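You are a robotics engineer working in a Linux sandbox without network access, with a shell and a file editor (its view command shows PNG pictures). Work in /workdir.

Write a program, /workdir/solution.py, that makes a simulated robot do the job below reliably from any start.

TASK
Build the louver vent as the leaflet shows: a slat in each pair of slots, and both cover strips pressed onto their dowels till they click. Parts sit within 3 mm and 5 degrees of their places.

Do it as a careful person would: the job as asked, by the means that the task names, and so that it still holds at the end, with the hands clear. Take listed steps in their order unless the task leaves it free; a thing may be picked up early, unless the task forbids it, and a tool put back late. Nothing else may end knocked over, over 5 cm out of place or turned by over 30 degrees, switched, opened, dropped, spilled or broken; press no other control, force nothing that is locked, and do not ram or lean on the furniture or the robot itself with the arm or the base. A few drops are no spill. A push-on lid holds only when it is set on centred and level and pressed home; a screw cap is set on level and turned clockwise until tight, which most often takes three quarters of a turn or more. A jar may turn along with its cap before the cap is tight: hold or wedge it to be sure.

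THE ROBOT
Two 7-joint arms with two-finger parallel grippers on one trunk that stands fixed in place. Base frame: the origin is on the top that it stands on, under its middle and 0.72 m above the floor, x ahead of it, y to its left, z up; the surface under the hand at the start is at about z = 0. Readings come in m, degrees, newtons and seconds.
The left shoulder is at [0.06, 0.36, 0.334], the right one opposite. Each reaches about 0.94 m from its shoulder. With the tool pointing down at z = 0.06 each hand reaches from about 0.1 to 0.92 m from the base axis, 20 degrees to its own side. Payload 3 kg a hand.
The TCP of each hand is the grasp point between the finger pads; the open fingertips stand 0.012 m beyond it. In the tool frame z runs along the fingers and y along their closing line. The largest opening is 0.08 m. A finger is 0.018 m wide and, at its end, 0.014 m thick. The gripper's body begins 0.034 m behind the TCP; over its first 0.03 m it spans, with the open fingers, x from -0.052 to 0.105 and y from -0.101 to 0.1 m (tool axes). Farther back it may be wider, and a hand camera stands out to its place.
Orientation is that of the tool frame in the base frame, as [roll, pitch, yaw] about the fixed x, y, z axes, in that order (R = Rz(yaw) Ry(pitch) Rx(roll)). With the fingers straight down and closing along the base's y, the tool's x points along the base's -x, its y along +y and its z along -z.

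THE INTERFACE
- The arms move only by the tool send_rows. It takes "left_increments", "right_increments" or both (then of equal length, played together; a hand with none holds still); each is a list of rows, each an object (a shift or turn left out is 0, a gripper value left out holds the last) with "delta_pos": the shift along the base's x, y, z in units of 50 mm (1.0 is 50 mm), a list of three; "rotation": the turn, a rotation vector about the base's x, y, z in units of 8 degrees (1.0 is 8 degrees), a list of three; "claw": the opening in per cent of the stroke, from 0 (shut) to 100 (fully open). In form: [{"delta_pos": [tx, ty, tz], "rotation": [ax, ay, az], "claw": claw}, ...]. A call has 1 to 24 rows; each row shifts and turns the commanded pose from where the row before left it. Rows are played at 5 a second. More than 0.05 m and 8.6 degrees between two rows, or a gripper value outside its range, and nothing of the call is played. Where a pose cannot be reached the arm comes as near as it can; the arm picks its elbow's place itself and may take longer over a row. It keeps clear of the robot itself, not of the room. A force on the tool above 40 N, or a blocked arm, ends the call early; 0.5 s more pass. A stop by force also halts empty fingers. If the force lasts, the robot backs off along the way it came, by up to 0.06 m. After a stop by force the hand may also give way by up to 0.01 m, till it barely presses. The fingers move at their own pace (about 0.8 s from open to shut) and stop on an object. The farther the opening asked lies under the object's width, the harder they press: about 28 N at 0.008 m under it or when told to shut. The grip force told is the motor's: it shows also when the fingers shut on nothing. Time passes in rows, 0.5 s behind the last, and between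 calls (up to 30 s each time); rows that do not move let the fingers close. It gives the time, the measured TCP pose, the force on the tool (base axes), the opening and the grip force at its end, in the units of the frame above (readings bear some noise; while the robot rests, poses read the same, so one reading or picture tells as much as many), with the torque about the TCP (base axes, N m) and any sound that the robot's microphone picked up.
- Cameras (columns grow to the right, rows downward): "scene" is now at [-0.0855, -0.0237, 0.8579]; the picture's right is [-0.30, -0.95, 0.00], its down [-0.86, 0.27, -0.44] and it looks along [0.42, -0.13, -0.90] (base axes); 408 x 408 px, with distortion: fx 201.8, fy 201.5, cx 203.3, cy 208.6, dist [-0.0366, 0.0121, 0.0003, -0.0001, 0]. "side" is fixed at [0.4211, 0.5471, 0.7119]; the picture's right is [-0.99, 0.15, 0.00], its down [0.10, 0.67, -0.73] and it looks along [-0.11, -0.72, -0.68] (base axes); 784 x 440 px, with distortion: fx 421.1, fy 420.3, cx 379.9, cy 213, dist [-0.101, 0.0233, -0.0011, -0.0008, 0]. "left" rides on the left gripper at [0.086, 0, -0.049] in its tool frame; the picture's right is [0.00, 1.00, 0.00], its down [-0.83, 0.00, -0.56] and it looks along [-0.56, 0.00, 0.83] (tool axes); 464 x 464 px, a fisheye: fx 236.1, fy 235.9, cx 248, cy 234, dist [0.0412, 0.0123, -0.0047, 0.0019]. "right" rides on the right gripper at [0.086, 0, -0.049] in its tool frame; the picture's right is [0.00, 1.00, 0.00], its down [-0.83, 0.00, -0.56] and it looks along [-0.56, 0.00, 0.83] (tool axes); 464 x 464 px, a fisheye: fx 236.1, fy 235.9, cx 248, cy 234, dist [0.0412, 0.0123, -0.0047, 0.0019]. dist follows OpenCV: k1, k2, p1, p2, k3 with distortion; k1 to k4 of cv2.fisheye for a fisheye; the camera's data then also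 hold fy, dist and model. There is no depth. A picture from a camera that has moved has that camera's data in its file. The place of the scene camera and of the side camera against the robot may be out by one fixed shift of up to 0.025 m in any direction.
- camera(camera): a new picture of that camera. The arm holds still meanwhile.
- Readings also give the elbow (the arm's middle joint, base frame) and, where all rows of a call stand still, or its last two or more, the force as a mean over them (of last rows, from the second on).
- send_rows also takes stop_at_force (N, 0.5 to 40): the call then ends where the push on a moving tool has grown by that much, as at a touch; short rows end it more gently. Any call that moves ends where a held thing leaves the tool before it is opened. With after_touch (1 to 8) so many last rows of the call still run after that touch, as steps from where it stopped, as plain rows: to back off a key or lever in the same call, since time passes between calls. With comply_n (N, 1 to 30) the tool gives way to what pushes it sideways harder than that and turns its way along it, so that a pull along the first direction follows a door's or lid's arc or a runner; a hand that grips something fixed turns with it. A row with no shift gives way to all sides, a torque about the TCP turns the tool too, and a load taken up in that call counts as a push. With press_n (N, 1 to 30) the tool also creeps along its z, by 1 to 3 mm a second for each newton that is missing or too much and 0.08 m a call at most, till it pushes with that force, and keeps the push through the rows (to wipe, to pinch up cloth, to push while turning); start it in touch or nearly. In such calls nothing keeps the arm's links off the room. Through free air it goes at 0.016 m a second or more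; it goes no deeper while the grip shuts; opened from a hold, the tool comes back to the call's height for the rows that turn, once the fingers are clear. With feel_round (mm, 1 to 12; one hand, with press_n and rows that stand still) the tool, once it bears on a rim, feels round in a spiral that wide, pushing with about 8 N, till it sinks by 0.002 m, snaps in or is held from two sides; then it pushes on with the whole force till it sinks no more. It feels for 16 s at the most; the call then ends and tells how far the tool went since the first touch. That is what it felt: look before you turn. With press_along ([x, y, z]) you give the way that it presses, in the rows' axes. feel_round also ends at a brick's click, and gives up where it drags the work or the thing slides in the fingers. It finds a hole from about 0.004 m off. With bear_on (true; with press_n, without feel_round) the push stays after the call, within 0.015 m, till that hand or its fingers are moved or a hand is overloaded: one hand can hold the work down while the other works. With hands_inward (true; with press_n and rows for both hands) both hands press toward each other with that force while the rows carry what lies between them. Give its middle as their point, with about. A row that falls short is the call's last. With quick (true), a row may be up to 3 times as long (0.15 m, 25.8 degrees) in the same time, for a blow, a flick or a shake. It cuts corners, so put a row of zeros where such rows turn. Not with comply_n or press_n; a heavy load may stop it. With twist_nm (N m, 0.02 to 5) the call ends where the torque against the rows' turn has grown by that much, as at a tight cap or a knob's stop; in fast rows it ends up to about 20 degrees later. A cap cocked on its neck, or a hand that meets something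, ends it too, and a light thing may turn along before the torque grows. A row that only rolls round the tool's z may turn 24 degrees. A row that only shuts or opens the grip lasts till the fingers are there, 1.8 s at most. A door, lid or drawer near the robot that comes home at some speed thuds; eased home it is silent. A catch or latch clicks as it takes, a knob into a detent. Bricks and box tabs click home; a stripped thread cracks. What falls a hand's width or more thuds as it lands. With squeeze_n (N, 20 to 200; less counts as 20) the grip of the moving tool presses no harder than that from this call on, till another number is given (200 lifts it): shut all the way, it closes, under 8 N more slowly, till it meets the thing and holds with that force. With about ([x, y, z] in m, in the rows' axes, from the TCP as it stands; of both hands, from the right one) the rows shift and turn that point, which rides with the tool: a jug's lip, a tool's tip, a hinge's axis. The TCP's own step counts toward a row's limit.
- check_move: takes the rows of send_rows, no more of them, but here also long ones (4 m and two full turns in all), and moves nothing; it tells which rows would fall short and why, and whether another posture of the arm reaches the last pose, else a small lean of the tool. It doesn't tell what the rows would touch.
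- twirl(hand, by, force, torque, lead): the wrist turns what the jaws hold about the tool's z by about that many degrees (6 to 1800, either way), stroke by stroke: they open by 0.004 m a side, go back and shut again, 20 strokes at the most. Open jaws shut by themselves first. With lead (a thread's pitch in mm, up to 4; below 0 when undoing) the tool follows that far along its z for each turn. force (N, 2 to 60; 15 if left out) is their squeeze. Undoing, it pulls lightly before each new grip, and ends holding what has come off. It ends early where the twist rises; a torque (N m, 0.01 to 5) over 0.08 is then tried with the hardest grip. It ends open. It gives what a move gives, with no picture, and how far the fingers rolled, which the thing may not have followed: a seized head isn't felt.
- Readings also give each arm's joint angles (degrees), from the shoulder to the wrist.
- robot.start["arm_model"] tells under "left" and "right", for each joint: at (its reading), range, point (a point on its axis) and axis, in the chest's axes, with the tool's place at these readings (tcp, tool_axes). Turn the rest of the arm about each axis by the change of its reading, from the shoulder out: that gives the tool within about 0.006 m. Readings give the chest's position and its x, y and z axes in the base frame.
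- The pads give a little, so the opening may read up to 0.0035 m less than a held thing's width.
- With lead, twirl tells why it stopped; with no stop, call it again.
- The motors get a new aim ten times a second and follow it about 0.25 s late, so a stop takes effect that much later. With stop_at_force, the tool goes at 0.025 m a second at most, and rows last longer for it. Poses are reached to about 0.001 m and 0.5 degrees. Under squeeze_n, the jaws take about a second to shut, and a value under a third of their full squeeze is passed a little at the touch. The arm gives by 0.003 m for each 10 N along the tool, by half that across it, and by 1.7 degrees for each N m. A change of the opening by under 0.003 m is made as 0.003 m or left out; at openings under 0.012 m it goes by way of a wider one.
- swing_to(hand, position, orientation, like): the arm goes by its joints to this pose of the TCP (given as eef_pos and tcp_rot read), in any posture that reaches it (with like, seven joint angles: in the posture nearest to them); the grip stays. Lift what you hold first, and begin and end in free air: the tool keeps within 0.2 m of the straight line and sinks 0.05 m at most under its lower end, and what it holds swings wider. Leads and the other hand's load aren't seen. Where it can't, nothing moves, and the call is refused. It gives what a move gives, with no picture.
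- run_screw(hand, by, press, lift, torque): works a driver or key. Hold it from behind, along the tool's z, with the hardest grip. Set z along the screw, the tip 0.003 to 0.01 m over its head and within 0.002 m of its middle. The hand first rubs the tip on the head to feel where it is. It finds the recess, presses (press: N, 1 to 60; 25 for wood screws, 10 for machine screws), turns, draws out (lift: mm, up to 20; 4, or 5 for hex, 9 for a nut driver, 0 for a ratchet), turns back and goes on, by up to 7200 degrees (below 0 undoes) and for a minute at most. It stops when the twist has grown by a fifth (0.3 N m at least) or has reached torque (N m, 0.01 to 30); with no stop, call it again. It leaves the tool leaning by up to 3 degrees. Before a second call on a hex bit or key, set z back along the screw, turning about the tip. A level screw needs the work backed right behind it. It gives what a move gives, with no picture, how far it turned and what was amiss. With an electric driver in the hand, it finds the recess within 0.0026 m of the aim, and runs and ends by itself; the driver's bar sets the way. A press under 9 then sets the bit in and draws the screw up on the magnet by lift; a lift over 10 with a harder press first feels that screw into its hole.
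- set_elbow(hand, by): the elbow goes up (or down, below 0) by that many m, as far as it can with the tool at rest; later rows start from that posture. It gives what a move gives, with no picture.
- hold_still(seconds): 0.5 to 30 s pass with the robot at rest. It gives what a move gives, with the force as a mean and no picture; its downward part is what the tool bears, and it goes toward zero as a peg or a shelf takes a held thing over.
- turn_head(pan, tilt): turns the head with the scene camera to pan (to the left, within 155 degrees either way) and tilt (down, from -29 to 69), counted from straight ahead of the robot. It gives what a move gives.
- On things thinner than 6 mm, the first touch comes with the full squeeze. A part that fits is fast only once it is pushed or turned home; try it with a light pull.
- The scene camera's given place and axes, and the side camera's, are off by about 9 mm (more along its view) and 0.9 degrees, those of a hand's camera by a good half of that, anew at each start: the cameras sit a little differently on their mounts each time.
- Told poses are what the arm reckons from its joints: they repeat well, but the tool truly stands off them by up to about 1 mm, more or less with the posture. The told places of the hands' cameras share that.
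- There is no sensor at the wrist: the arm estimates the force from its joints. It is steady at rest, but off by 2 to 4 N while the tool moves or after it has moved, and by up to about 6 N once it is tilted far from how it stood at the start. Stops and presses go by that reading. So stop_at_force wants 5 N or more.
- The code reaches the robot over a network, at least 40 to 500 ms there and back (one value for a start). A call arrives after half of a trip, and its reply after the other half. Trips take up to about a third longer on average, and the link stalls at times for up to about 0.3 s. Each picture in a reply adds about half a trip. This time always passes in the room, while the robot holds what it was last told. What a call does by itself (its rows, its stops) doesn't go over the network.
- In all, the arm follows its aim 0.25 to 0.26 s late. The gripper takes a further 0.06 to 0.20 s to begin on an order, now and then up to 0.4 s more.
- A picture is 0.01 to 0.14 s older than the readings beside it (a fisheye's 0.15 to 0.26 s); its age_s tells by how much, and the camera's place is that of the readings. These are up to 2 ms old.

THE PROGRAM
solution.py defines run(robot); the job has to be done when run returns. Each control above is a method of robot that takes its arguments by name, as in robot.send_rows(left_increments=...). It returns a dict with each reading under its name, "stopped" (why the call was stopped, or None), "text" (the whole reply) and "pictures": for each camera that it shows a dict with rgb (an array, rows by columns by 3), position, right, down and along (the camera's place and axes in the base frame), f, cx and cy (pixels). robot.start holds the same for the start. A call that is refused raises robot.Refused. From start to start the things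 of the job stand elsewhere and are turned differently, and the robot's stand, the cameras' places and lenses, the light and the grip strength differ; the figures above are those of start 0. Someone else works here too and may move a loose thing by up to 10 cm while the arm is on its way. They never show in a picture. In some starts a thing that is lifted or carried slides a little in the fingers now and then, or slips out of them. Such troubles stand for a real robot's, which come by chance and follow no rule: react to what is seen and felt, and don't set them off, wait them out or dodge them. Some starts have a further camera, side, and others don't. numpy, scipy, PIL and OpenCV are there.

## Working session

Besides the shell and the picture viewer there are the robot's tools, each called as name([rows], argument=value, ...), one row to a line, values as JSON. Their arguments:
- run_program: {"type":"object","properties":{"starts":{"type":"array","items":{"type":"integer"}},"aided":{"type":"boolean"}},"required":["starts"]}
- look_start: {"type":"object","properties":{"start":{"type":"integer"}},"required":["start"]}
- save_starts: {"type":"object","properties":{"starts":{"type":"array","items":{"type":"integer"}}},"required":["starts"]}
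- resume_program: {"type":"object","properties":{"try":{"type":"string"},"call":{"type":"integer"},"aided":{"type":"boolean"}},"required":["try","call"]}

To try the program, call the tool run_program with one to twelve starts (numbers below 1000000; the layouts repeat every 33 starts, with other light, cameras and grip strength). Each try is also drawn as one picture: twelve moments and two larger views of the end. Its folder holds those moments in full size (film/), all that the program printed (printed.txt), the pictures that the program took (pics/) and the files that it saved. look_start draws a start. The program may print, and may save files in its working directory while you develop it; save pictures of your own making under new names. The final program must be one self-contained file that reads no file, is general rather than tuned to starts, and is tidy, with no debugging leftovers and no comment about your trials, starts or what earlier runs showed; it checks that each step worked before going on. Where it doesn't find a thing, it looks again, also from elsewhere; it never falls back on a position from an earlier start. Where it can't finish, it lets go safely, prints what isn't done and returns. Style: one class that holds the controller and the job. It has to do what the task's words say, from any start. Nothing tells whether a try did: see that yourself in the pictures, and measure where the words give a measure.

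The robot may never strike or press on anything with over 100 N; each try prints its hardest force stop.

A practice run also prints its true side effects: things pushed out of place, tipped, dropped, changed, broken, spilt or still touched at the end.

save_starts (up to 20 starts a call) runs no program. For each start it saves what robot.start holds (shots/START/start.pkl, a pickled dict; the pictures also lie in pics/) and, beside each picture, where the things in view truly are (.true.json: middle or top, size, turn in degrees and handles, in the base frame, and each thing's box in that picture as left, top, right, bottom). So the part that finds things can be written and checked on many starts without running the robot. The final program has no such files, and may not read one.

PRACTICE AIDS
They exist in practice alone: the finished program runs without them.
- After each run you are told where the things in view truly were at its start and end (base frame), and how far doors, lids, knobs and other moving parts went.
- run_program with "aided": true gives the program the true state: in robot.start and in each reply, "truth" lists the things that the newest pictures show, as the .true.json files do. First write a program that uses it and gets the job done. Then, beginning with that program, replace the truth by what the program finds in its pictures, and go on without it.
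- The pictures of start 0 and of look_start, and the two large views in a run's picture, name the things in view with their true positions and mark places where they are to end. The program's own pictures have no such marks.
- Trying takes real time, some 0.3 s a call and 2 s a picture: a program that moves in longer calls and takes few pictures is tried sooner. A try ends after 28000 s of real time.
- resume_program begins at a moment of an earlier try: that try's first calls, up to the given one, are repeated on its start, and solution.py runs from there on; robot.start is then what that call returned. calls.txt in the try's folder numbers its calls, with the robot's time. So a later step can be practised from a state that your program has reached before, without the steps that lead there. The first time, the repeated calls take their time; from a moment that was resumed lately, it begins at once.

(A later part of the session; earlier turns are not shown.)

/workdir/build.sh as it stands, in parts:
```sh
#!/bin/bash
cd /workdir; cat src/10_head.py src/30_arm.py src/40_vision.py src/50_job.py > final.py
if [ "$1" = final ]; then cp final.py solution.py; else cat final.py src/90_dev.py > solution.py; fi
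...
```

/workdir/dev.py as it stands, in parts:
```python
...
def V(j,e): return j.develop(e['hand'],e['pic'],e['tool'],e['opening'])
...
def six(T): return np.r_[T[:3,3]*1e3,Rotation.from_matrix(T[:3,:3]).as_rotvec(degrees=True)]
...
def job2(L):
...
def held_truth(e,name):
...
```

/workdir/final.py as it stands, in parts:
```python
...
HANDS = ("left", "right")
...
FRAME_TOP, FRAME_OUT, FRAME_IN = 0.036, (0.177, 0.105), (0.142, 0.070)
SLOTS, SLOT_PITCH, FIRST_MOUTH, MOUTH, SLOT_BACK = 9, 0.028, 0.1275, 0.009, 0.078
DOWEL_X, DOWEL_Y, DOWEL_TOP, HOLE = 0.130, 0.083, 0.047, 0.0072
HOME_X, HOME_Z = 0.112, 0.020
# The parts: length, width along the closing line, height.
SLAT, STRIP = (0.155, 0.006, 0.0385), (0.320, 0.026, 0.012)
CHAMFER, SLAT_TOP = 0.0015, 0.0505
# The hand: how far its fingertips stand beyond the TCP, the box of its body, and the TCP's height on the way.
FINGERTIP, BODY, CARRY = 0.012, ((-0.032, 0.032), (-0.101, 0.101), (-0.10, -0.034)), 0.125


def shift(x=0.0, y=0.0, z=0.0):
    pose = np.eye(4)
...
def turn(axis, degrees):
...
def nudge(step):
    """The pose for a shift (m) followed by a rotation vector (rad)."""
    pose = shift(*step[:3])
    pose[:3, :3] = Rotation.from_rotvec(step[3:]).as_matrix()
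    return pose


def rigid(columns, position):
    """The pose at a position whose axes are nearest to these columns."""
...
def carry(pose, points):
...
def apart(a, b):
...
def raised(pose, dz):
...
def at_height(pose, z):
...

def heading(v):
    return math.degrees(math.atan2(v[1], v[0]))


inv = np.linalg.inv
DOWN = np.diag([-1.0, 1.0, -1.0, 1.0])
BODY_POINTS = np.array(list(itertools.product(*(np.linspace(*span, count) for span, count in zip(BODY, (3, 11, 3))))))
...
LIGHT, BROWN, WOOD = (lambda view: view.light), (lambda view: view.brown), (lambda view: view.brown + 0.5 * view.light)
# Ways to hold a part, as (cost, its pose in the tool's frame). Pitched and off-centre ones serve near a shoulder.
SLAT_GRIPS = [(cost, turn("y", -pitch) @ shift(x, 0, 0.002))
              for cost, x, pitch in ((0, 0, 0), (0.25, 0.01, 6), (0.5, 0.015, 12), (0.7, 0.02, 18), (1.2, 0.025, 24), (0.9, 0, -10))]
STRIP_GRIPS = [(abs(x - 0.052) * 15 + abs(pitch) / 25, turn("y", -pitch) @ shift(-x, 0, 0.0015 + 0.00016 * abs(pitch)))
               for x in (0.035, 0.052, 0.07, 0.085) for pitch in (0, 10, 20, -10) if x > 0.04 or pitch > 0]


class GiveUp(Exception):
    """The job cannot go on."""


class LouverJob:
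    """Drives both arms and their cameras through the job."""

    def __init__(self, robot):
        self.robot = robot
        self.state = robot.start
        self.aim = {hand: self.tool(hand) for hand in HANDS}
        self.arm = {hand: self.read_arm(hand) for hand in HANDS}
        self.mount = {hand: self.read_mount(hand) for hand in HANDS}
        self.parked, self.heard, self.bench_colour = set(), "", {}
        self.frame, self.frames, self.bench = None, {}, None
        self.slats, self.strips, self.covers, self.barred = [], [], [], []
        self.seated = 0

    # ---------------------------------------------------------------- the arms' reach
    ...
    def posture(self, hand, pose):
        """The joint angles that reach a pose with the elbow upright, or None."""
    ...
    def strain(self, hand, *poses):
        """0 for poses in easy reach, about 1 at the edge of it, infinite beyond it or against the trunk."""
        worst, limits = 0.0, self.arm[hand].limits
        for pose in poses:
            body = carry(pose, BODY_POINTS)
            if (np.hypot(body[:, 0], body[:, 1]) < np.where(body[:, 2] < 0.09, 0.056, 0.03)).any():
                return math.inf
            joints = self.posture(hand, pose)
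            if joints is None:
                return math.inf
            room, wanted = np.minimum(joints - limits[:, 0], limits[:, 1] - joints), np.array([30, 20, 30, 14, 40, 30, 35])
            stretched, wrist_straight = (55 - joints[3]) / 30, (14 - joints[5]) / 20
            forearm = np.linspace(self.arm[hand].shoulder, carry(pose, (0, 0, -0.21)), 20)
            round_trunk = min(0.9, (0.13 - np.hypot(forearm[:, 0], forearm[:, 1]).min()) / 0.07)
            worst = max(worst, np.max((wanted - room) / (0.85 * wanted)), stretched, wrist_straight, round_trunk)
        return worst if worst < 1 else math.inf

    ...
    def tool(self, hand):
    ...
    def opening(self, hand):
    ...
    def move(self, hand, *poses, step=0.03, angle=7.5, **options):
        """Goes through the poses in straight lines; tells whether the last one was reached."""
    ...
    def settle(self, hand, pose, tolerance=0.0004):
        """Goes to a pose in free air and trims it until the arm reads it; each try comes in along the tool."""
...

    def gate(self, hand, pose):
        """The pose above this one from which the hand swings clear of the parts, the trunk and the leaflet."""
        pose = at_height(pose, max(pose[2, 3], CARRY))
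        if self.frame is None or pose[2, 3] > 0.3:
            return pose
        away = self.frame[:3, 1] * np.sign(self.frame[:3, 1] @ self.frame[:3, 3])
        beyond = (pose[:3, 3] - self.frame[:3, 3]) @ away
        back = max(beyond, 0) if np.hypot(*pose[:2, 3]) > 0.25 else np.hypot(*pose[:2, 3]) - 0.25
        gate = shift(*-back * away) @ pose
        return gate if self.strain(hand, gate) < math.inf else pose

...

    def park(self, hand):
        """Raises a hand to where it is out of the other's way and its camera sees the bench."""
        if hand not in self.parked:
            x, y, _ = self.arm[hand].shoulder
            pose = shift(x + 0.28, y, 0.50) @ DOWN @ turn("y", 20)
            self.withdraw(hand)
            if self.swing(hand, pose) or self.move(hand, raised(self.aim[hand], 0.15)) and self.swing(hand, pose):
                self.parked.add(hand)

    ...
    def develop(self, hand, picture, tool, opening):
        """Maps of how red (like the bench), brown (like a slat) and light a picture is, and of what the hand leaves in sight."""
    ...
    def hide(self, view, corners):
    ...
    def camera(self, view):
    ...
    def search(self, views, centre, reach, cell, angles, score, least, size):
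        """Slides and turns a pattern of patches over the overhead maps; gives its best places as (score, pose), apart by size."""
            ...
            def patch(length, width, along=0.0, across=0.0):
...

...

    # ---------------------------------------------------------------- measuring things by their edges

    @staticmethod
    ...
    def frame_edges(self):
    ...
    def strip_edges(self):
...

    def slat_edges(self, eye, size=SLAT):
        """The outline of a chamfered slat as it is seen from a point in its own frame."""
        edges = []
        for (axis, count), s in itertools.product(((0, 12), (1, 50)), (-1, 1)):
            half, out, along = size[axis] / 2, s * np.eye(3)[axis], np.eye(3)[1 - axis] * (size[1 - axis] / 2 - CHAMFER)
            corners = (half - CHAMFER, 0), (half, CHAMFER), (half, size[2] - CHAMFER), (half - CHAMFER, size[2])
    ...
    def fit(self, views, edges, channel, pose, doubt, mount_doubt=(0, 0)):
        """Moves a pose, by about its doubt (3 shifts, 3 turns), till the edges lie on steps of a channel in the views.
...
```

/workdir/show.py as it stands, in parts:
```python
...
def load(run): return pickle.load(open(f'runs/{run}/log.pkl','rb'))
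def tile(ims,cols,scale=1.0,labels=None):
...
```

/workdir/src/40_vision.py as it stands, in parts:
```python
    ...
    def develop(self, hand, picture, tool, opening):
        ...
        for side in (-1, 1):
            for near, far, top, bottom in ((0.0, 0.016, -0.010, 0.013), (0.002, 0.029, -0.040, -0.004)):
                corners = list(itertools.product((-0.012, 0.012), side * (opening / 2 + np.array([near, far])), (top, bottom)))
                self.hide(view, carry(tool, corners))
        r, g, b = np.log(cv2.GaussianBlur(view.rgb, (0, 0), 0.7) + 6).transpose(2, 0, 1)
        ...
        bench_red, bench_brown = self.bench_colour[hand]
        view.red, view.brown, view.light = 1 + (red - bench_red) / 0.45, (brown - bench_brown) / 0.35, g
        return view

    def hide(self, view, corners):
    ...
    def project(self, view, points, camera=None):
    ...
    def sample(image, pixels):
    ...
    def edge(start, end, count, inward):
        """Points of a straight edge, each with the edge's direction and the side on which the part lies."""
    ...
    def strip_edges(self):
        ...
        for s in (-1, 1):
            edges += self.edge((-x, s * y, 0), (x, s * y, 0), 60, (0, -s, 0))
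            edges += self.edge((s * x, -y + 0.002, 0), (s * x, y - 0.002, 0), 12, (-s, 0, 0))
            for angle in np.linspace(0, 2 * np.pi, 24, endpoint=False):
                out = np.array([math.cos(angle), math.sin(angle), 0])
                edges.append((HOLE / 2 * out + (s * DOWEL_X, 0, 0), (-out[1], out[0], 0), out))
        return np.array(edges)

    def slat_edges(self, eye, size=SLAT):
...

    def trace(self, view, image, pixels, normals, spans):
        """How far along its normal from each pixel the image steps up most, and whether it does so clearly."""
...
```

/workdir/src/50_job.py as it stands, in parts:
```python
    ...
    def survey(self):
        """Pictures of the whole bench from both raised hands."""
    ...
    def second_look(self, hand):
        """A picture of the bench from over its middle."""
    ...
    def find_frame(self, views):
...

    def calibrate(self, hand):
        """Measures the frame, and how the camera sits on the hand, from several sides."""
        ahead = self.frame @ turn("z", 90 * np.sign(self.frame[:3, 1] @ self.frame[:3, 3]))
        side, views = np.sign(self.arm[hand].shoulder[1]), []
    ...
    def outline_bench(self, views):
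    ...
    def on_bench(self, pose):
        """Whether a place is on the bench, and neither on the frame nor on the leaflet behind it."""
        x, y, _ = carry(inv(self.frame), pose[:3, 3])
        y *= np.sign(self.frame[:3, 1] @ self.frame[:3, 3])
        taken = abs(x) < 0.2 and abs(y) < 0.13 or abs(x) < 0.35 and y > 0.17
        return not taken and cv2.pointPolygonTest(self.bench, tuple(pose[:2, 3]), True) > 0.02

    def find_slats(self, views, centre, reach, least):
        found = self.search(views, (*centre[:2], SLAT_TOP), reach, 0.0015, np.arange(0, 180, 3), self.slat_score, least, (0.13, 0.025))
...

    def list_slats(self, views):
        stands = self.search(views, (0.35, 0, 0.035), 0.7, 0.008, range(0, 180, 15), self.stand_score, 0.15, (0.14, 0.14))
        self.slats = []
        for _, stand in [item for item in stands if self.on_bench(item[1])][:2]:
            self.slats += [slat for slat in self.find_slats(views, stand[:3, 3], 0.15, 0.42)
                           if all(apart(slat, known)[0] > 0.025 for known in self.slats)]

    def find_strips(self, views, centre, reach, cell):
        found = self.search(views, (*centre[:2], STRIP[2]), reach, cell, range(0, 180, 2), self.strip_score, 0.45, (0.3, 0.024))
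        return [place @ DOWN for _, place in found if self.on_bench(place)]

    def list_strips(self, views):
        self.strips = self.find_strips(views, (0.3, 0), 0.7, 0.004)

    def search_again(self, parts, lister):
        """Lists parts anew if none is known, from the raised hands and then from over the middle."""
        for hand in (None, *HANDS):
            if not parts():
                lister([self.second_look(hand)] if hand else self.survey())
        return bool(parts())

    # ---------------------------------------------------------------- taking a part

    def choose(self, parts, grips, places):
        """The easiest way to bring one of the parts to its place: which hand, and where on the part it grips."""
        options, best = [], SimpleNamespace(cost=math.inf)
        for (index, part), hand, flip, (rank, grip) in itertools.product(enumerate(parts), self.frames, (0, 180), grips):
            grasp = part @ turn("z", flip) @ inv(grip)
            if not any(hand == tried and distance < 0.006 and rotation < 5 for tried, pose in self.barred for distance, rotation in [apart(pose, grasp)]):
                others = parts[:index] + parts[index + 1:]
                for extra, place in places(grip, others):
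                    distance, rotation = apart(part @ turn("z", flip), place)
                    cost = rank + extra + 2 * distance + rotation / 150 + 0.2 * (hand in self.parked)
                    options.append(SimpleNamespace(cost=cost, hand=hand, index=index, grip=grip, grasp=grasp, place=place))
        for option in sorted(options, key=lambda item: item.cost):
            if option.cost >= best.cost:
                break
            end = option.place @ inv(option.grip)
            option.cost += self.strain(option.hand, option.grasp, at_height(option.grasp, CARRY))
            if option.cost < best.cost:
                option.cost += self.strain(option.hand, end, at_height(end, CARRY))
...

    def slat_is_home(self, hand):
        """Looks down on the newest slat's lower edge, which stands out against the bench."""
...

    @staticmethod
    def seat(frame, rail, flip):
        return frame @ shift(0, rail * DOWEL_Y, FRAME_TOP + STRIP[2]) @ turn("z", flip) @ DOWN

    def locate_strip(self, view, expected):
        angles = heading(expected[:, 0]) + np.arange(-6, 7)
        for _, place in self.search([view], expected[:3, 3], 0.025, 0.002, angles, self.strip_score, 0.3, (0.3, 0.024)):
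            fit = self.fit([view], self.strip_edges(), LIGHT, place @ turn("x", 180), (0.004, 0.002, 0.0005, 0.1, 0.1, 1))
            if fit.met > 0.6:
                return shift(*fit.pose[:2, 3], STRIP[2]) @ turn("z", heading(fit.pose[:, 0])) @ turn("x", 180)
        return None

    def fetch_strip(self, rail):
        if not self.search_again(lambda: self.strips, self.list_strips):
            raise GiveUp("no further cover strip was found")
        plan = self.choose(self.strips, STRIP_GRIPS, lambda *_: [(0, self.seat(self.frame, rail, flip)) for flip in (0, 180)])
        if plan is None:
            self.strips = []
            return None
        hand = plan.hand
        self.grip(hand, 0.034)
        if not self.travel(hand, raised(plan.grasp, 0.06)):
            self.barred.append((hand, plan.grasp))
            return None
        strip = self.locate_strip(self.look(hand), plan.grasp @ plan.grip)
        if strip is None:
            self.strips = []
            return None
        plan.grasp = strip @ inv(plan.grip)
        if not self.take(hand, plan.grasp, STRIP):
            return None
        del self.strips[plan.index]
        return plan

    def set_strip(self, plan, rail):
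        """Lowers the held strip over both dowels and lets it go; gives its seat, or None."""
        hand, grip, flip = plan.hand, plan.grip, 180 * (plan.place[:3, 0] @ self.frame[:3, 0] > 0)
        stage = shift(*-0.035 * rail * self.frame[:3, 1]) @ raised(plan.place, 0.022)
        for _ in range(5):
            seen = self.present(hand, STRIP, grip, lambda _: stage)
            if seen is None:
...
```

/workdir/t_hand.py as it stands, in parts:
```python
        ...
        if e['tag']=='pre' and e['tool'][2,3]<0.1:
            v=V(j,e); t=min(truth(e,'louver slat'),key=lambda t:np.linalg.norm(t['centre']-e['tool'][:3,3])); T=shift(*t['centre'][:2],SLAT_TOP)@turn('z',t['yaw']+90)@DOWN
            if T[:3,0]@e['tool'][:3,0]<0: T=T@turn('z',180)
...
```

View /workdir/v/a.png

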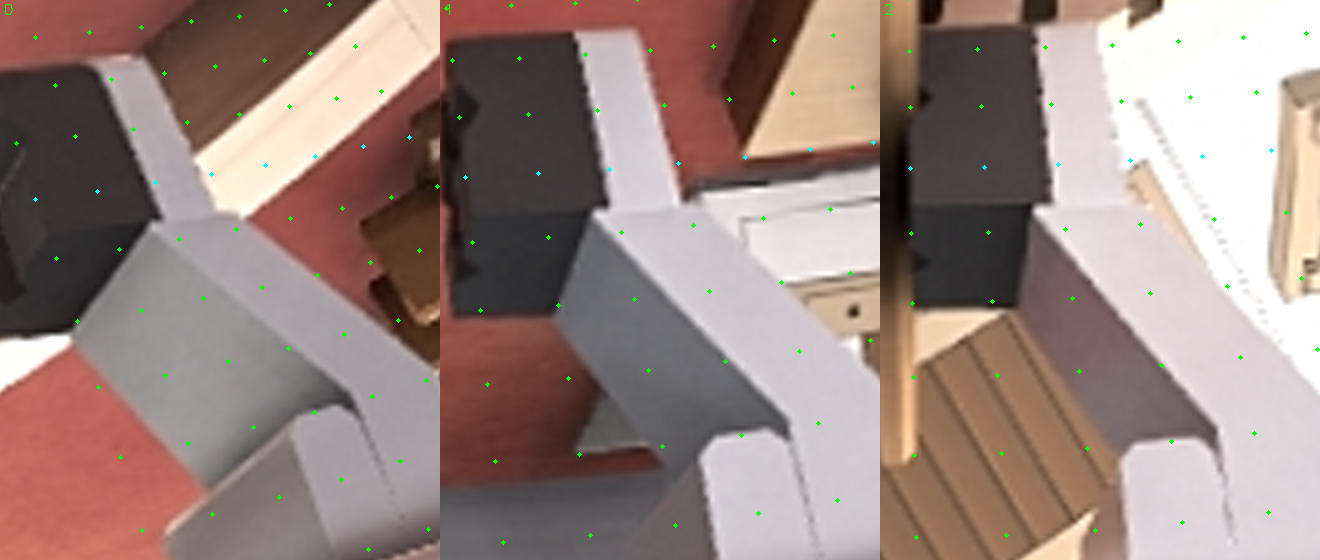

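```bash
cd /workdir; python3 - <<'E'
p='src/40_vision.py'; s=open(p).read()
s=s.replace('''            for near, far, top, bottom in ((0.0, 0.016, -0.010, 0.013), (0.002, 0.029, -0.040, -0.004)):
                corners = list(itertools.product((-0.012, 0.012), side * (opening / 2 + np.array([near, far])), (top, bottom)))
''','''            for near, far, top, bottom in ((0.0, 0.016, -0.007, 0.012), (0.008, 0.029, -0.040, -0.006)):
                corners = list(itertools.product((-0.01, 0.01), side * (opening / 2 + np.array([near, far])), (top, bottom)))
''')
s=s.replace('''        view.red, view.brown, view.light = 1 + (red - bench_red) / 0.45, (brown - bench_brown) / 0.35, g
''','''        view.red, view.brown, view.light = 1 + (red - bench_red) / 0.45, (brown - bench_brown) / 0.35, g
        view.tone = np.dstack([0.5 * view.red, 0.7 * view.brown, view.light])
''')
s=s.replace('''            edges += self.edge((-x, s * y, 0), (x, s * y, 0), 60, (0, -s, 0))
            edges += self.edge((s * x, -y + 0.002, 0), (s * x, y - 0.002, 0), 12, (-s, 0, 0))
            for angle in np.linspace(0, 2 * np.pi, 24, endpoint=False):
                out = np.array([math.cos(angle), math.sin(angle), 0])
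                edges.append((HOLE / 2 * out + (s * DOWEL_X, 0, 0), (-out[1], out[0], 0), out))
        return np.array(edges)
''','''            edges += self.edge((-x, s * y, 0), (x, s * y, 0), 60, (0, -s, 0))
        for angle in np.linspace(0, 2 * np.pi, 24, endpoint=False):
            out = np.array([math.cos(angle), math.sin(angle), 0])
            edges.append((HOLE / 2 * out + (DOWEL_X, 0, 0), (-out[1], out[0], 0), out))
        return np.array(edges)
''')
s=s.replace('''    def trace(self, view''','''    def contrast(self, view, poses, edges, reach):
        """How much the colour changes within reach (pixels) across each edge point, for each of many poses."""
        points, along = (edges[:, k] @ poses[:, :3, :3].transpose(0, 2, 1) for k in (0, 1))
        points = points + poses[:, None, :3, 3]
        at = self.project(view, points)
        normals = (self.project(view, points + 1e-4 * along) - at)[..., ::-1] * (1, -1)
        normals *= reach / (np.linalg.norm(normals, axis=2, keepdims=True) + 1e-12)
        change = self.sample(view.tone, at + normals) - self.sample(view.tone, at - normals)
        return np.linalg.norm(change, axis=2) * self.sample(view.clear, at)

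    def trace(self, view''')
open(p,'w').write(s)
E
cat > t1.py <<'E'
exec(open('dev.py').read())
def groups(j):
    x,y,h=SLAT[0]/2,SLAT[1]/2,SLAT[2]; c=CHAMFER; w=y-c
    end=lambda px,pz: j.edge((px,-w,pz),(px,w,pz),3,(-1,0,0))
    return [end(x,h-c),end(x,c),end(x-c,0),end(-x+c,0)]+[j.edge((a,s*y,c),(b,s*y,c),8,(0,-s,0)) for s in(-1,1) for a,b in((0.02,0.06),(0.06,x-c))]
def measure(j,v,grip):
    G=[np.array(g) for g in groups(j)]
    best=np.zeros(6); 
    for span,step,reach in (((0.004,0.0008,0.009,0,8,0),(.0005,.0004,.001,1,1,1),1.5),):
        pass
    poses=np.array([v.tool@shift(x,0,z)@turn('y',p)@grip for x in np.arange(-4,4.1,.4)*1e-3 for z in np.arange(-3,10,.7)*1e-3 for p in np.arange(-8,8.1,.5)])
    return poses,[np.minimum(j.contrast(v,poses,g,1.5),0.3).mean(1) for g in G]
ims=[];lab=[]
for r in sys.argv[1:]:
    L=load(r); j=job2(L); print(r,end=': ')
    for i,e in enumerate(L):
        if e['tag']=='inspect' and L[i-1]['tag']!='inspect':
            F=[f for f in e['fits'] if len(f[0])!=390]
            if len(F[0][0])!=124: continue
            t=held_truth(e,'louver slat'); v=V(j,e); g0=inv(v.tool)@F[0][1]
            poses,S=measure(j,v,g0)
            sc=S[0]+S[1]+0.5*S[2]+S[3]+0.5*sum(S[4:]); k=sc.argmax(); P=poses[k]
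            c=(carry(inv(P),t['centre'])-(0,0,SLAT[2]/2))*1e3; d=six(inv(F[0][1])@P)
            print(f"#{i}({c[0]:.1f},{c[2]:.1f},{d[4]:.1f}d|{' '.join(f'{x[k]*100:.0f}' for x in S[:4])})",end=' ')
    print()
E
python3 t1.py 015_start0 016_start16 016_start28 016_start1 016_start13 016_start3 016_start7
```

```text
015_start0: #11(-6.1,-8.7,7.5d|30 29 4 10) #16(-5.5,-10.3,7.5d|30 28 4 15) #20(-6.1,-6.5,6.0d|30 25 5 10) #25(-0.2,3.1,1.0d|25 30 25 30) 
016_start16: #11(-0.2,-2.6,-1.5d|30 30 9 13) #15(0.2,-1.2,-0.5d|30 30 8 13) #19(-0.3,-1.1,-1.0d|30 30 9 20) #23(-0.0,-2.9,-1.0d|30 30 8 30) #27(0.3,-3.0,-1.5d|30 30 8 30) #31(0.3,-2.5,-1.5d|30 30 7 30) #36(-0.1,-2.2,-0.5d|30 30 9 30) #40(-0.8,2.1,-2.0d|30 30 6 30) #45(0.2,0.9,-2.0d|30 30 8 30) #51(0.0,-2.3,-1.0d|30 30 9 30) #55(-0.0,-2.8,-1.5d|30 30 10 30) 
016_start28: #10(-5.8,-6.6,8.0d|30 30 25 11) #15(-6.3,-2.1,6.5d|30 30 22 6) #19(-0.7,0.5,0.5d|30 21 16 30) #23(-1.2,1.3,0.5d|30 17 15 28) #28(-5.6,-0.8,6.0d|30 30 23 7) #32(-1.9,-3.8,-3.5d|30 30 4 30) #36(-6.5,-0.8,7.5d|30 30 18 5) #41(-1.4,-1.9,-3.5d|30 30 4 30) #45(-1.0,1.8,0.5d|30 27 14 30) #51(-0.9,-1.3,-1.0d|30 27 15 30) 
016_start1: #11(-1.4,-1.8,-2.0d|30 30 21 30) #15(-1.6,-2.6,-2.0d|30 30 18 30) #19(-1.1,-2.6,-2.5d|30 30 11 30) #23(-0.4,-2.4,-2.0d|30 30 10 27) #27(-1.3,-2.0,-2.5d|30 30 17 26) #31(-1.0,-2.2,-2.5d|30 30 8 26) #35(-0.7,-2.9,-2.5d|30 30 13 26) #39(-0.3,-2.6,-2.5d|30 30 11 30) #43(-1.1,-2.2,-3.0d|30 30 17 30) 
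016_start13: #11(-0.9,-4.3,-4.0d|30 30 4 28) #15(-0.5,-5.4,-5.0d|30 30 4 29) #20(-4.2,-6.7,8.0d|30 30 26 10) #26(-1.1,-6.3,8.0d|30 30 9 14) #30(0.3,1.1,0.5d|30 25 15 30) #34(0.3,0.6,0.0d|30 26 16 30) #38(-0.1,-4.5,-4.5d|30 30 4 27) #42(-0.1,-5.0,-4.5d|30 30 3 28) #46(-1.1,-5.6,7.5d|30 30 17 22) 
016_start3: #11(-0.6,-1.8,-2.0d|30 29 26 29) #15(-0.7,-1.4,-2.0d|30 30 25 27) #19(-0.7,-2.8,-2.0d|30 30 21 19) #23(-0.4,-1.5,-1.5d|30 30 27 29) #27(0.1,-3.5,-2.0d|30 30 24 30) #31(-0.1,-2.5,-2.0d|30 30 23 30) #35(-2.3,-3.5,6.0d|30 30 7 17) #39(-2.5,-3.4,6.5d|30 30 5 17) #43(-1.9,-1.7,6.0d|30 30 5 14) 
016_start7: #11(-1.3,-7.1,-7.0d|30 29 12 27) #16(-0.3,-1.4,-0.5d|30 23 7 30) #22(-2.6,-8.0,-7.5d|30 30 13 28) #26(-2.1,-9.1,-8.0d|30 30 13 29) #30(-0.9,0.6,-2.0d|30 30 10 25) #34(-5.0,-6.5,8.0d|30 30 22 16) #38(-4.3,0.2,3.0d|30 30 1 19) #42(-4.7,-0.9,1.5d|30 29 1 19) 
```

```bash
cd /workdir; cat > t1.py <<'E'
exec(open('dev.py').read())
rows=[]
for r in sys.argv[1:]:
    L=load(r); j=job2(L); print(r[4:],end=': ')
    for i,e in enumerate(L):
        if e['tag']=='inspect' and L[i-1]['tag']!='inspect':
            F=[f for f in e['fits'] if len(f[0])!=390]
            if len(F[0][0])!=124: continue
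            t=held_truth(e,'louver slat'); v=V(j,e); P=F[0][1]
            for doubt in ((0.002,0.0005,0.003,0.3,1.0,0.4),(0.001,0.0003,0.002,0.2,1.0,0.2)):
                f=j.fit([v],j.slat_edges(carry(inv(P),j.camera(v)[:3,3])),BROWN,P,doubt); P=f.pose
            c=(carry(inv(P),t['centre'])-(0,0,SLAT[2]/2))*1e3; d=six(inv(F[0][1])@P); rows.append((c[0],c[2],d[4]))
            print(f"#{i}({c[0]:.1f},{c[2]:.1f},{d[4]:.1f}d|{f.met*100:.0f})",end=' ')
    print()
print(np.mean(rows,0),np.std(rows,0))
E
python3 t1.py 015_start0 016_start16 016_start28 016_start1 016_start13 016_start3 016_start7
```

```text
start0: #11(-0.1,-0.9,0.1d|58) #16(0.2,-1.2,-0.1d|67) #20(-0.6,0.7,-0.1d|87) #25(0.1,0.5,-0.1d|82) 
start16: #11(-0.9,-0.7,-0.3d|88) #15(-0.0,-0.9,0.2d|58) #19(-0.8,-0.1,-0.1d|83) #23(-0.9,-0.7,-0.0d|87) #27(-0.8,-0.2,-0.2d|77) #31(-0.8,0.4,-0.4d|81) #36(-0.8,-0.6,0.1d|79) #40(-1.4,1.3,-0.6d|84) #45(-0.5,0.6,-0.7d|80) #51(-1.0,-0.4,0.0d|85) #55(-0.7,-1.0,-0.1d|97) 
start28: #10(-0.6,2.0,0.7d|77) #15(-0.8,2.0,1.5d|67) #19(-0.2,-0.4,0.5d|100) #23(-0.6,-0.2,0.3d|87) #28(-0.6,0.0,0.0d|88) #32(-0.7,0.6,0.8d|87) #36(-0.2,0.1,0.4d|96) #41(-0.2,1.8,1.4d|100) #45(-0.3,1.7,1.1d|96) #51(-1.3,2.4,1.5d|79) 
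start1: #11(-0.9,-0.9,-0.9d|81) #15(-1.1,-1.1,-1.4d|80) #19(-0.6,0.5,-0.4d|83) #23(-0.0,-1.0,-0.8d|96) #27(-0.9,-0.5,-0.9d|88) #31(-0.6,0.5,0.2d|71) #35(-0.2,0.4,-0.0d|79) #39(-0.0,0.8,-0.0d|98) #43(-0.8,-0.5,-1.1d|97) 
start13: #11(0.3,-0.6,-1.0d|97) #15(1.0,-1.8,0.2d|50) #20(0.8,-0.2,0.0d|62) #26(0.8,0.4,-0.1d|88) #30(0.8,0.1,0.1d|87) #34(0.7,-0.2,-0.3d|100) #38(1.0,0.9,0.0d|95) #42(1.1,-0.8,-0.9d|95) #46(0.8,0.2,0.4d|92) 
start3: #11(0.3,0.4,0.0d|89) #15(0.0,0.6,-0.0d|67) #19(0.0,0.3,-0.1d|83) #23(0.6,0.3,0.1d|92) #27(0.7,0.2,0.2d|88) #31(0.4,0.5,0.2d|84) #35(-0.6,0.2,-0.0d|96) #39(-1.0,-0.3,0.0d|97) #43(-0.2,0.6,-0.1d|93) 
start7: #11(0.8,0.2,-0.1d|74) #16(-0.4,-0.9,-0.1d|97) #22(-0.5,-1.0,-0.0d|86) #26(0.1,-0.0,0.1d|88) #30(0.2,-0.2,-0.0d|89) #34(-0.2,0.2,-0.4d|88) #38(-0.0,-0.9,0.6d|100) #42(0.4,-0.4,0.6d|97) 
[-0.2   0.05 -0.  ] [0.64 0.85 0.56]
```

```bash
cd /workdir; cat > t1.py <<'E'
exec(open('dev.py').read())
L=load('016_start3'); j=job2(L)
vs=[V(j,e) for e in L if e['tag']=='calibrate']
for name,mk in (('end',lambda s,d,z:j.edge((s*d,-0.08,z),(s*d,0.08,z),30,(-s,0,0))),('side',lambda s,d,z:j.edge((-0.15,s*d,z),(0.15,s*d,z),30,(0,-s,0)))):
    base=0.177 if name=='end' else 0.105
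    for s in (-1,1):
        R=[]
        for d in np.arange(0.008,0.05,0.001):
            for z in np.arange(0,0.03,0.001):
                E=np.array(mk(s,base+d,z)); R.append((np.mean([np.minimum(j.contrast(v,j.frame[None],E,1.0),0.25).mean() for v in vs]),d,z))
        print(name,s,np.round(sorted(R)[::-1][:3],3).tolist())
E
python3 t1.py
```

```text
end -1 [[0.198, 0.02, 0.027], [0.197, 0.024, 0.022], [0.197, 0.023, 0.023]]
end 1 [[0.2, 0.018, 0.028], [0.2, 0.023, 0.023], [0.2, 0.022, 0.024]]
side -1 [[0.249, 0.023, 0.012], [0.249, 0.023, 0.011], [0.248, 0.022, 0.015]]
side 1 [[0.227, 0.021, 0.017], [0.227, 0.014, 0.023], [0.226, 0.02, 0.018]]
```

```bash
cd /workdir; cat > t1.py <<'E'
exec(open('dev.py').read())
def home(frame,slot): return frame @ shift(HOME_X - slot * SLOT_PITCH, 0, HOME_Z) @ turn("y", 45) @ turn("z", 90) @ DOWN @ shift(z=-SLAT[2] / 2)
A=[]
for r in sys.argv[1:]:
    L=load(r); j=job2(L)
    for i,e in enumerate(L):
        if e['tag']=='slat_is_home':
            v=V(j,e); fr=e['fits'][0][2]; k=e['seated']; H=home(fr,k)
            up=-np.sign(H[2,1])*-1
            row=[]
            for y,z in ((up*0.003,0.037),(up*0.0015,0.0),(-up*0.0015,0),(-up*0.003,0.0015)):
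                E=np.array(j.edge((-0.06,y,z),(0.06,y,z),30,(0,1,0)))
                d=np.arange(-8,8.1,.25); C=j.contrast(v,np.array([H@shift(z=q*1e-3) for q in d]),E,1.2).mean(1)
                row+=[d[C.argmax()],C.max(),j.contrast(v,home(fr,k+1)[None],E,2).mean(), j.contrast(v,H[None],E,2).mean()]
            A.append(row)
A=np.array(A); print(len(A)); print(np.percentile(A,[0,10,50,90,100],axis=0))
E
python3 t1.py 016_start16 016_start28 016_start1 016_start13 016_start3 016_start7
```

```text
53
[[-4.    0.46  0.02  0.3  -8.    0.87  0.03  0.11 -5.25  0.9   0.03  0.46 -5.    0.92  0.03  0.49]
 [-0.25  0.53  0.02  0.73 -4.75  1.01  0.04  0.32 -0.75  1.03  0.04  1.15 -0.25  1.03  0.04  1.1 ]
 [ 0.    0.57  0.03  0.78 -4.25  1.38  0.05  0.4  -0.5   1.43  0.05  1.51  0.    1.43  0.05  1.41]
 [ 0.25  0.62  0.1   0.83 -3.75  1.59  0.07  0.45 -0.05  1.63  0.06  1.91  0.25  1.67  0.07  1.84]
 [ 0.5   0.64  1.31  0.87 -3.5   1.7   0.35  0.51  0.    1.78  0.13  2.06  0.25  1.74  0.13  2.03]]
```

```bash
cd /workdir; sed -i 's/            A.append(row)/            A.append(row)\n            if row[12]<-1 or row[15]<0.9: print(r,i,k,np.round(row,2),[(t["centre"],t["tilt"],t["foot_top_z"]) for t in e["truth"] if t["name"]=="louver slat" and np.linalg.norm(np.array(t["centre"])-carry(H,(0,0,0.019)))<0.015])/' t1.py; python3 t1.py 016_start16 016_start28 016_start1 016_start13 016_start3 016_start7 | head -4
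```

```text
016_start28 53 8 [-2.5   0.53  1.2   0.55 -6.5   0.87  0.18  0.14 -3.    0.9   0.13  0.71 -2.5   0.92  0.12  0.85] [([0.328, 0.018, 0.022], 45, [0.004, 0.039])]
016_start13 13 0 [-4.    0.49  0.02  0.3  -8.    0.91  0.04  0.11 -5.25  0.98  0.04  0.46 -5.    0.99  0.04  0.49] [([0.445, -0.144, 0.022], 45, [0.005, 0.04])]
016_start7 14 0 [-2.5   0.46  0.02  0.52 -8.    0.88  0.04  0.19 -4.25  0.92  0.04  0.69 -3.75  0.95  0.04  0.75] [([0.445, -0.044, 0.022], 45, [0.004, 0.039])]
53
```

```bash
cd /workdir; cp -r src src_v1; python3 - <<'E'
import re
p='src/10_head.py'; s=open(p).read()
s=s.replace('''HOME_X, HOME_Z = 0.112, 0.020
# The parts: length, width along the closing line, height.
SLAT, STRIP = (0.155, 0.006, 0.0385), (0.320, 0.026, 0.012)
CHAMFER, SLAT_TOP = 0.0015, 0.0505
# The hand: how far its fingertips stand beyond the TCP, the box of its body, and the TCP's height on the way.
FINGERTIP, BODY, CARRY = 0.012, ((-0.032, 0.032), (-0.101, 0.101), (-0.10, -0.034)), 0.125
''','''HOME_X, HOME_Z = 0.112, 0.020
# The parts (a slat on its edge, a slat lying flat, a cover strip): length, width along the closing line, height.
SLAT, FLAT, STRIP = (0.155, 0.006, 0.0385), (0.155, 0.0385, 0.006), (0.320, 0.026, 0.012)
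CHAMFER, SLAT_TOP = 0.0015, 0.0505
# The hand: how far its fingertips stand beyond the TCP, and the box of its body.
FINGERTIP, BODY = 0.012, ((-0.032, 0.032), (-0.101, 0.101), (-0.10, -0.034))
# The TCP's height when it carries a part and when the arm swings.
CARRY, SWING = 0.105, 0.125
''')
s=s.replace('''    """The pose for a shift (m) followed by a rotation vector (rad)."""
    pose = shift(*step[:3])
    pose[:3, :3] = Rotation.from_rotvec(step[3:]).as_matrix()
    return pose
''','''    """The pose for a shift (m) followed by a rotation vector (rad), or a stack of such poses."""
    pose = np.tile(np.eye(4), (*step.shape[:-1], 1, 1))
    pose[..., :3, 3], pose[..., :3, :3] = step[..., :3], Rotation.from_rotvec(step[..., 3:]).as_matrix()
    return pose
''')
s=s.replace('''def heading(v):''','''def block(pose, size):
    """Points that fill a box whose origin is the middle of its upper side."""
    spans = (-size[0] / 2, size[0] / 2), (-size[1] / 2, size[1] / 2), (0, size[2])
    grid = np.meshgrid(*(np.linspace(low, high, 2 + int((high - low) / 0.007)) for low, high in spans))
    return carry(pose, np.stack(grid, axis=-1).reshape(-1, 3))


def heading(v):''')
a=s.index('# Ways to hold a part'); b=s.index('class GiveUp')
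s=s[:a]+'''# Ways to hold a part, as (cost, its pose in the tool's frame). Pitched and off-centre ones serve near a shoulder.
GRIPS = {
    SLAT: [(cost, turn("y", -pitch) @ shift(x, 0, -0.003))
           for cost, x, pitch in ((0, 0, 0), (0.25, 0.01, 6), (0.5, 0.015, 12), (0.7, 0.02, 18), (1.2, 0.025, 24), (0.9, 0, -10))],
    FLAT: [(cost + 0.3 * (side < 0), shift(side * x, 0, FINGERTIP - 0.0052))
           for cost, x in ((0, 0.05), (0.2, 0.058), (0.4, 0.066)) for side in (-1, 1)],
    STRIP: [(abs(x - 0.05) * 15 + abs(pitch) / 25, turn("y", -pitch) @ shift(-x, 0, 0.0015 + 0.00016 * abs(pitch)))
            for x in (0.035, 0.05, 0.07, 0.085) for pitch in (0, 10, 20, -10) if x > 0.04 or pitch > 0],
}
# How wide the fingers open for a part, and from how far the hand looks at it before it grips.
OPENING, HOVER = {SLAT: 0.026, FLAT: 0.047, STRIP: 0.034}, {SLAT: 0.04, FLAT: 0.06, STRIP: 0.06}


'''+s[b:]
open(p,'w').write(s)

p='src/30_arm.py'; s=open(p).read()
s=s.replace('''        self.slats, self.strips, self.covers, self.barred = [], [], [], []
        self.seated = 0
''','''        self.slats, self.strips, self.grooves, self.barred = [], [], [], []
        self.empty, self.covers, self.lost = list(range(SLOTS)), [], None
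        self.chance = np.random.default_rng(0)
''')
s=s.replace('''                return math.inf
            joints = self.posture(hand, pose)
''','''                return math.inf
            if any((np.linalg.norm((body - arm.shoulder)[:, :2], axis=1) < 0.115).any() for arm in self.arm.values()):
                return math.inf
            joints = self.posture(hand, pose)
''')
s=s.replace('''infinite beyond it or against the trunk."""''','''infinite beyond it or against the robot."""''')
a=s.index('    def gate('); b=s.index('    def park(')
s=s[:a]+'''    @staticmethod
    def other(hand):
        return HANDS[1 - HANDS.index(hand)]

    def gate(self, hand, pose, height=SWING):
        """The pose above this one from which the hand moves clear of the parts, the trunk and the leaflet."""
        pose = at_height(pose, max(pose[2, 3], height))
        if self.frame is None or pose[2, 3] > 0.3:
            return pose
        beyond = (pose[:3, 3] - self.frame[:3, 3]) @ self.away()
        back = max(beyond, 0) if np.hypot(*pose[:2, 3]) > 0.25 else np.hypot(*pose[:2, 3]) - 0.25
        gate = shift(*-back * self.away()) @ pose
        return gate if self.strain(hand, gate) < math.inf else pose

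    def away(self):
        """The direction across the frame that leads away from the robot."""
        return self.frame[:3, 1] * np.sign(self.frame[:3, 1] @ self.frame[:3, 3])

    def withdraw(self, hand, height=SWING):
        here, gate = self.aim[hand], self.gate(hand, self.aim[hand], height)
        return apart(here, gate)[0] < 0.002 or self.move(hand, at_height(here, gate[2, 3]), gate)

    def travel(self, hand, goal):
        """Swings across the bench to a goal, with the other arm out of the way."""
        self.park(self.other(hand))
        self.withdraw(hand)
        gate = self.gate(hand, goal)
        return self.swing(hand, gate) and (apart(gate, goal)[0] < 0.001 or self.move(hand, at_height(goal, gate[2, 3]), goal))

    def bring(self, hand, *poses):
        """Carries a part over the poses to the last one, low and in straight lines where the wrist allows it."""
        self.park(self.other(hand))
        path = [at_height(pose, max(pose[2, 3], CARRY)) for pose in poses]
        postures = [self.posture(hand, pose) for pose in (self.aim[hand], *path)]
        if all(joints is not None for joints in postures) and np.ptp([joints[6] for joints in postures]) < 170:
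            if self.withdraw(hand, CARRY) and self.move(hand, *path, poses[-1]):
                return True
        return self.opening(hand) > 0.003 and self.travel(hand, poses[-1])

'''+s[b:]
open(p,'w').write(s)

p='src/40_vision.py'; s=open(p).read()
s=s.replace('''    # ---------------------------------------------------------------- measuring things by their edges
''','''    @staticmethod
    def lying_score(size, patch):
        def step(inner, outer):
            return np.minimum(np.abs(inner.light - outer.light) + np.abs(inner.brown - outer.brown) + outer.red - inner.red, 0.6)

        x, y = size[0] / 2, size[1] / 2
        steps = [step(*(patch(0.6 * x, 0.004, along * x, s * (y + gap)) for gap in (-0.006, 0.005)))
                 for along in (-0.65, 0, 0.65) for s in (-1, 1)]
        steps += [step(*(patch(0.004, y, s * (x + gap)) for gap in (-0.01, 0.008))) for s in (-1, 1)]
        middle = patch(1.8 * x, y)
        off_colour = np.maximum(0.6 - middle.brown if size == FLAT else middle.brown - 0.3, 0)
        return (np.mean(steps, axis=0) - middle.red - off_colour) * middle.seen

    # ---------------------------------------------------------------- measuring things by their edges
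''')
s=s.replace('''    def slat_edges(self, eye, size=SLAT):
        """The outline of a chamfered slat as it is seen from a point in its own frame."""
        edges = []
        for (axis, count), s in itertools.product(((0, 12), (1, 50)), (-1, 1)):
''','''    def outline(self, view, pose, size, counts=(12, 50)):
        """The outline of a chamfered part, as a view shows it at this pose."""
        eye, edges = carry(inv(pose), self.camera(view)[:3, 3]), []
        for (axis, count), s in itertools.product(enumerate(counts), (-1, 1)):
''')
s+='''
    def likeness(self, views, poses, size, reach):
        """How well each of many like poses of a lying part agrees with the views: steps all round it, plain wood within."""
        face = np.array(list(itertools.product(np.linspace(-0.47, 0.47, 9) * size[0], np.array([-0.38, 0, 0.38]) * size[1], [0])))
        points, total = face @ poses[:, :3, :3].transpose(0, 2, 1) + poses[:, None, :3, 3], 0
        for view in views:
            steps = np.minimum(self.contrast(view, poses, self.outline(view, poses[0], size, (4, 12)), reach), 0.6)
            steps = steps.reshape(len(poses), -1, 4).mean(axis=2)
            tones = self.sample(view.tone, self.project(view, points))
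            uneven = np.linalg.norm((tones - np.median(tones, axis=1, keepdims=True)) * (1, 1, 0.5), axis=2)
            red, brown = tones[..., 0] / 0.5, tones[..., 1] / 0.7
            off_colour = np.maximum(red - 0.3, 0) + np.maximum(0.5 - brown if size == FLAT else brown - 0.35, 0)
            total = total + steps.mean(axis=1) + 0.5 * steps.min(axis=1) - (uneven + off_colour).mean(axis=1)
        return total / len(views) + 50 * np.minimum(points[..., 2].min(axis=1) - size[2] / 2, 0)

    def climb(self, views, size, pose):
        """The likest pose of a lying part near a rough one, as (likeness, pose), by ever finer random trials."""
        poses = pose[None]
        for spread in np.geomspace(1, 0.04, 12):
            steps = self.chance.normal(size=(250, 6)) * spread * (0.006, 0.004, 0.01, 0.3, 0.015 / size[0], 0.005 / size[0])
            trials = np.concatenate([poses, poses[self.chance.integers(len(poses), size=len(steps))] @ nudge(steps)])
            scores = self.likeness(views, trials, size, 1.2 + 4 * spread)
            poses = trials[np.argsort(-scores)[:12]]
        return float(scores.max()), poses[0]
'''
open(p,'w').write(s)

p='src/50_job.py'; s=open(p).read()
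a=s.index('    def find_slats(')
s=s[:a].replace("ahead = self.frame @ turn(\"z\", 90 * np.sign(self.frame[:3, 1] @ self.frame[:3, 3]))","ahead = shift(*self.frame[:3, 3]) @ turn(\"z\", heading(self.away()))").replace('''        x, y, _ = carry(inv(self.frame), pose[:3, 3])
        y *= np.sign(self.frame[:3, 1] @ self.frame[:3, 3])
''','''        x, y = (pose[:3, 3] - self.frame[:3, 3]) @ np.column_stack([self.frame[:3, 0], self.away()])
''').replace("abs(x) < 0.35 and y > 0.17","abs(x) < 0.35 and y > 0.14")
s+='''    def list_slats(self, views):
        stands = self.search(views, (0.35, 0, 0.035), 0.7, 0.008, range(0, 180, 15), self.stand_score, 0.15, (0.14, 0.14))
        self.slats = []
        for stand in [stand for _, stand in stands if self.on_bench(stand)][:2]:
            centre = at_height(stand, SLAT_TOP)[:3, 3]
            for _, place in self.search(views, centre, 0.15, 0.0015, range(0, 180, 3), self.slat_score, 0.42, (0.13, 0.025)):
                if self.on_bench(place) and all(apart(place, known)[0] > 0.025 for known in self.slats):
                    self.slats.append(place @ DOWN)
        self.grooves = self.grooves or list(self.slats)

    def list_strips(self, views):
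        found = self.search(views, (0.3, 0, STRIP[2]), 0.7, 0.004, range(0, 180, 2), self.strip_score, 0.7, (0.3, 0.024))
        self.strips = [place @ DOWN for _, place in found if self.on_bench(place)][:2 - len(self.covers)]

    def search_again(self, parts, lister):
        """Lists parts anew if none is known, from the raised hands and then from over the middle."""
        for hand in (None, *HANDS):
            if not parts():
                lister([self.second_look(hand)] if hand else self.survey())
        return bool(parts())

    def obstacles(self, centre, spared=None):
        """Points of the bench and of all that is known to stand on it near a centre, but for one part."""
        top, ahead = raised(self.frame, FRAME_TOP) @ DOWN, shift(*self.frame[:3, 3]) @ turn("z", heading(self.away()))
        (x_out, y_out), (x_in, y_in) = FRAME_OUT, FRAME_IN
        blocks = [(shift(*centre[:2]), (0.3, 0.3, 0)), (ahead @ shift(0.14) @ turn("y", 20), (0, 0.7, 0.28))]
        for s in (-1, 1):
            blocks += [(top @ shift(0, s * (y_in + y_out) / 2), (2 * x_out, y_out - y_in, FRAME_TOP)),
                       (top @ shift(s * (x_in + x_out) / 2), (x_out - x_in, 2 * y_in, FRAME_TOP)),
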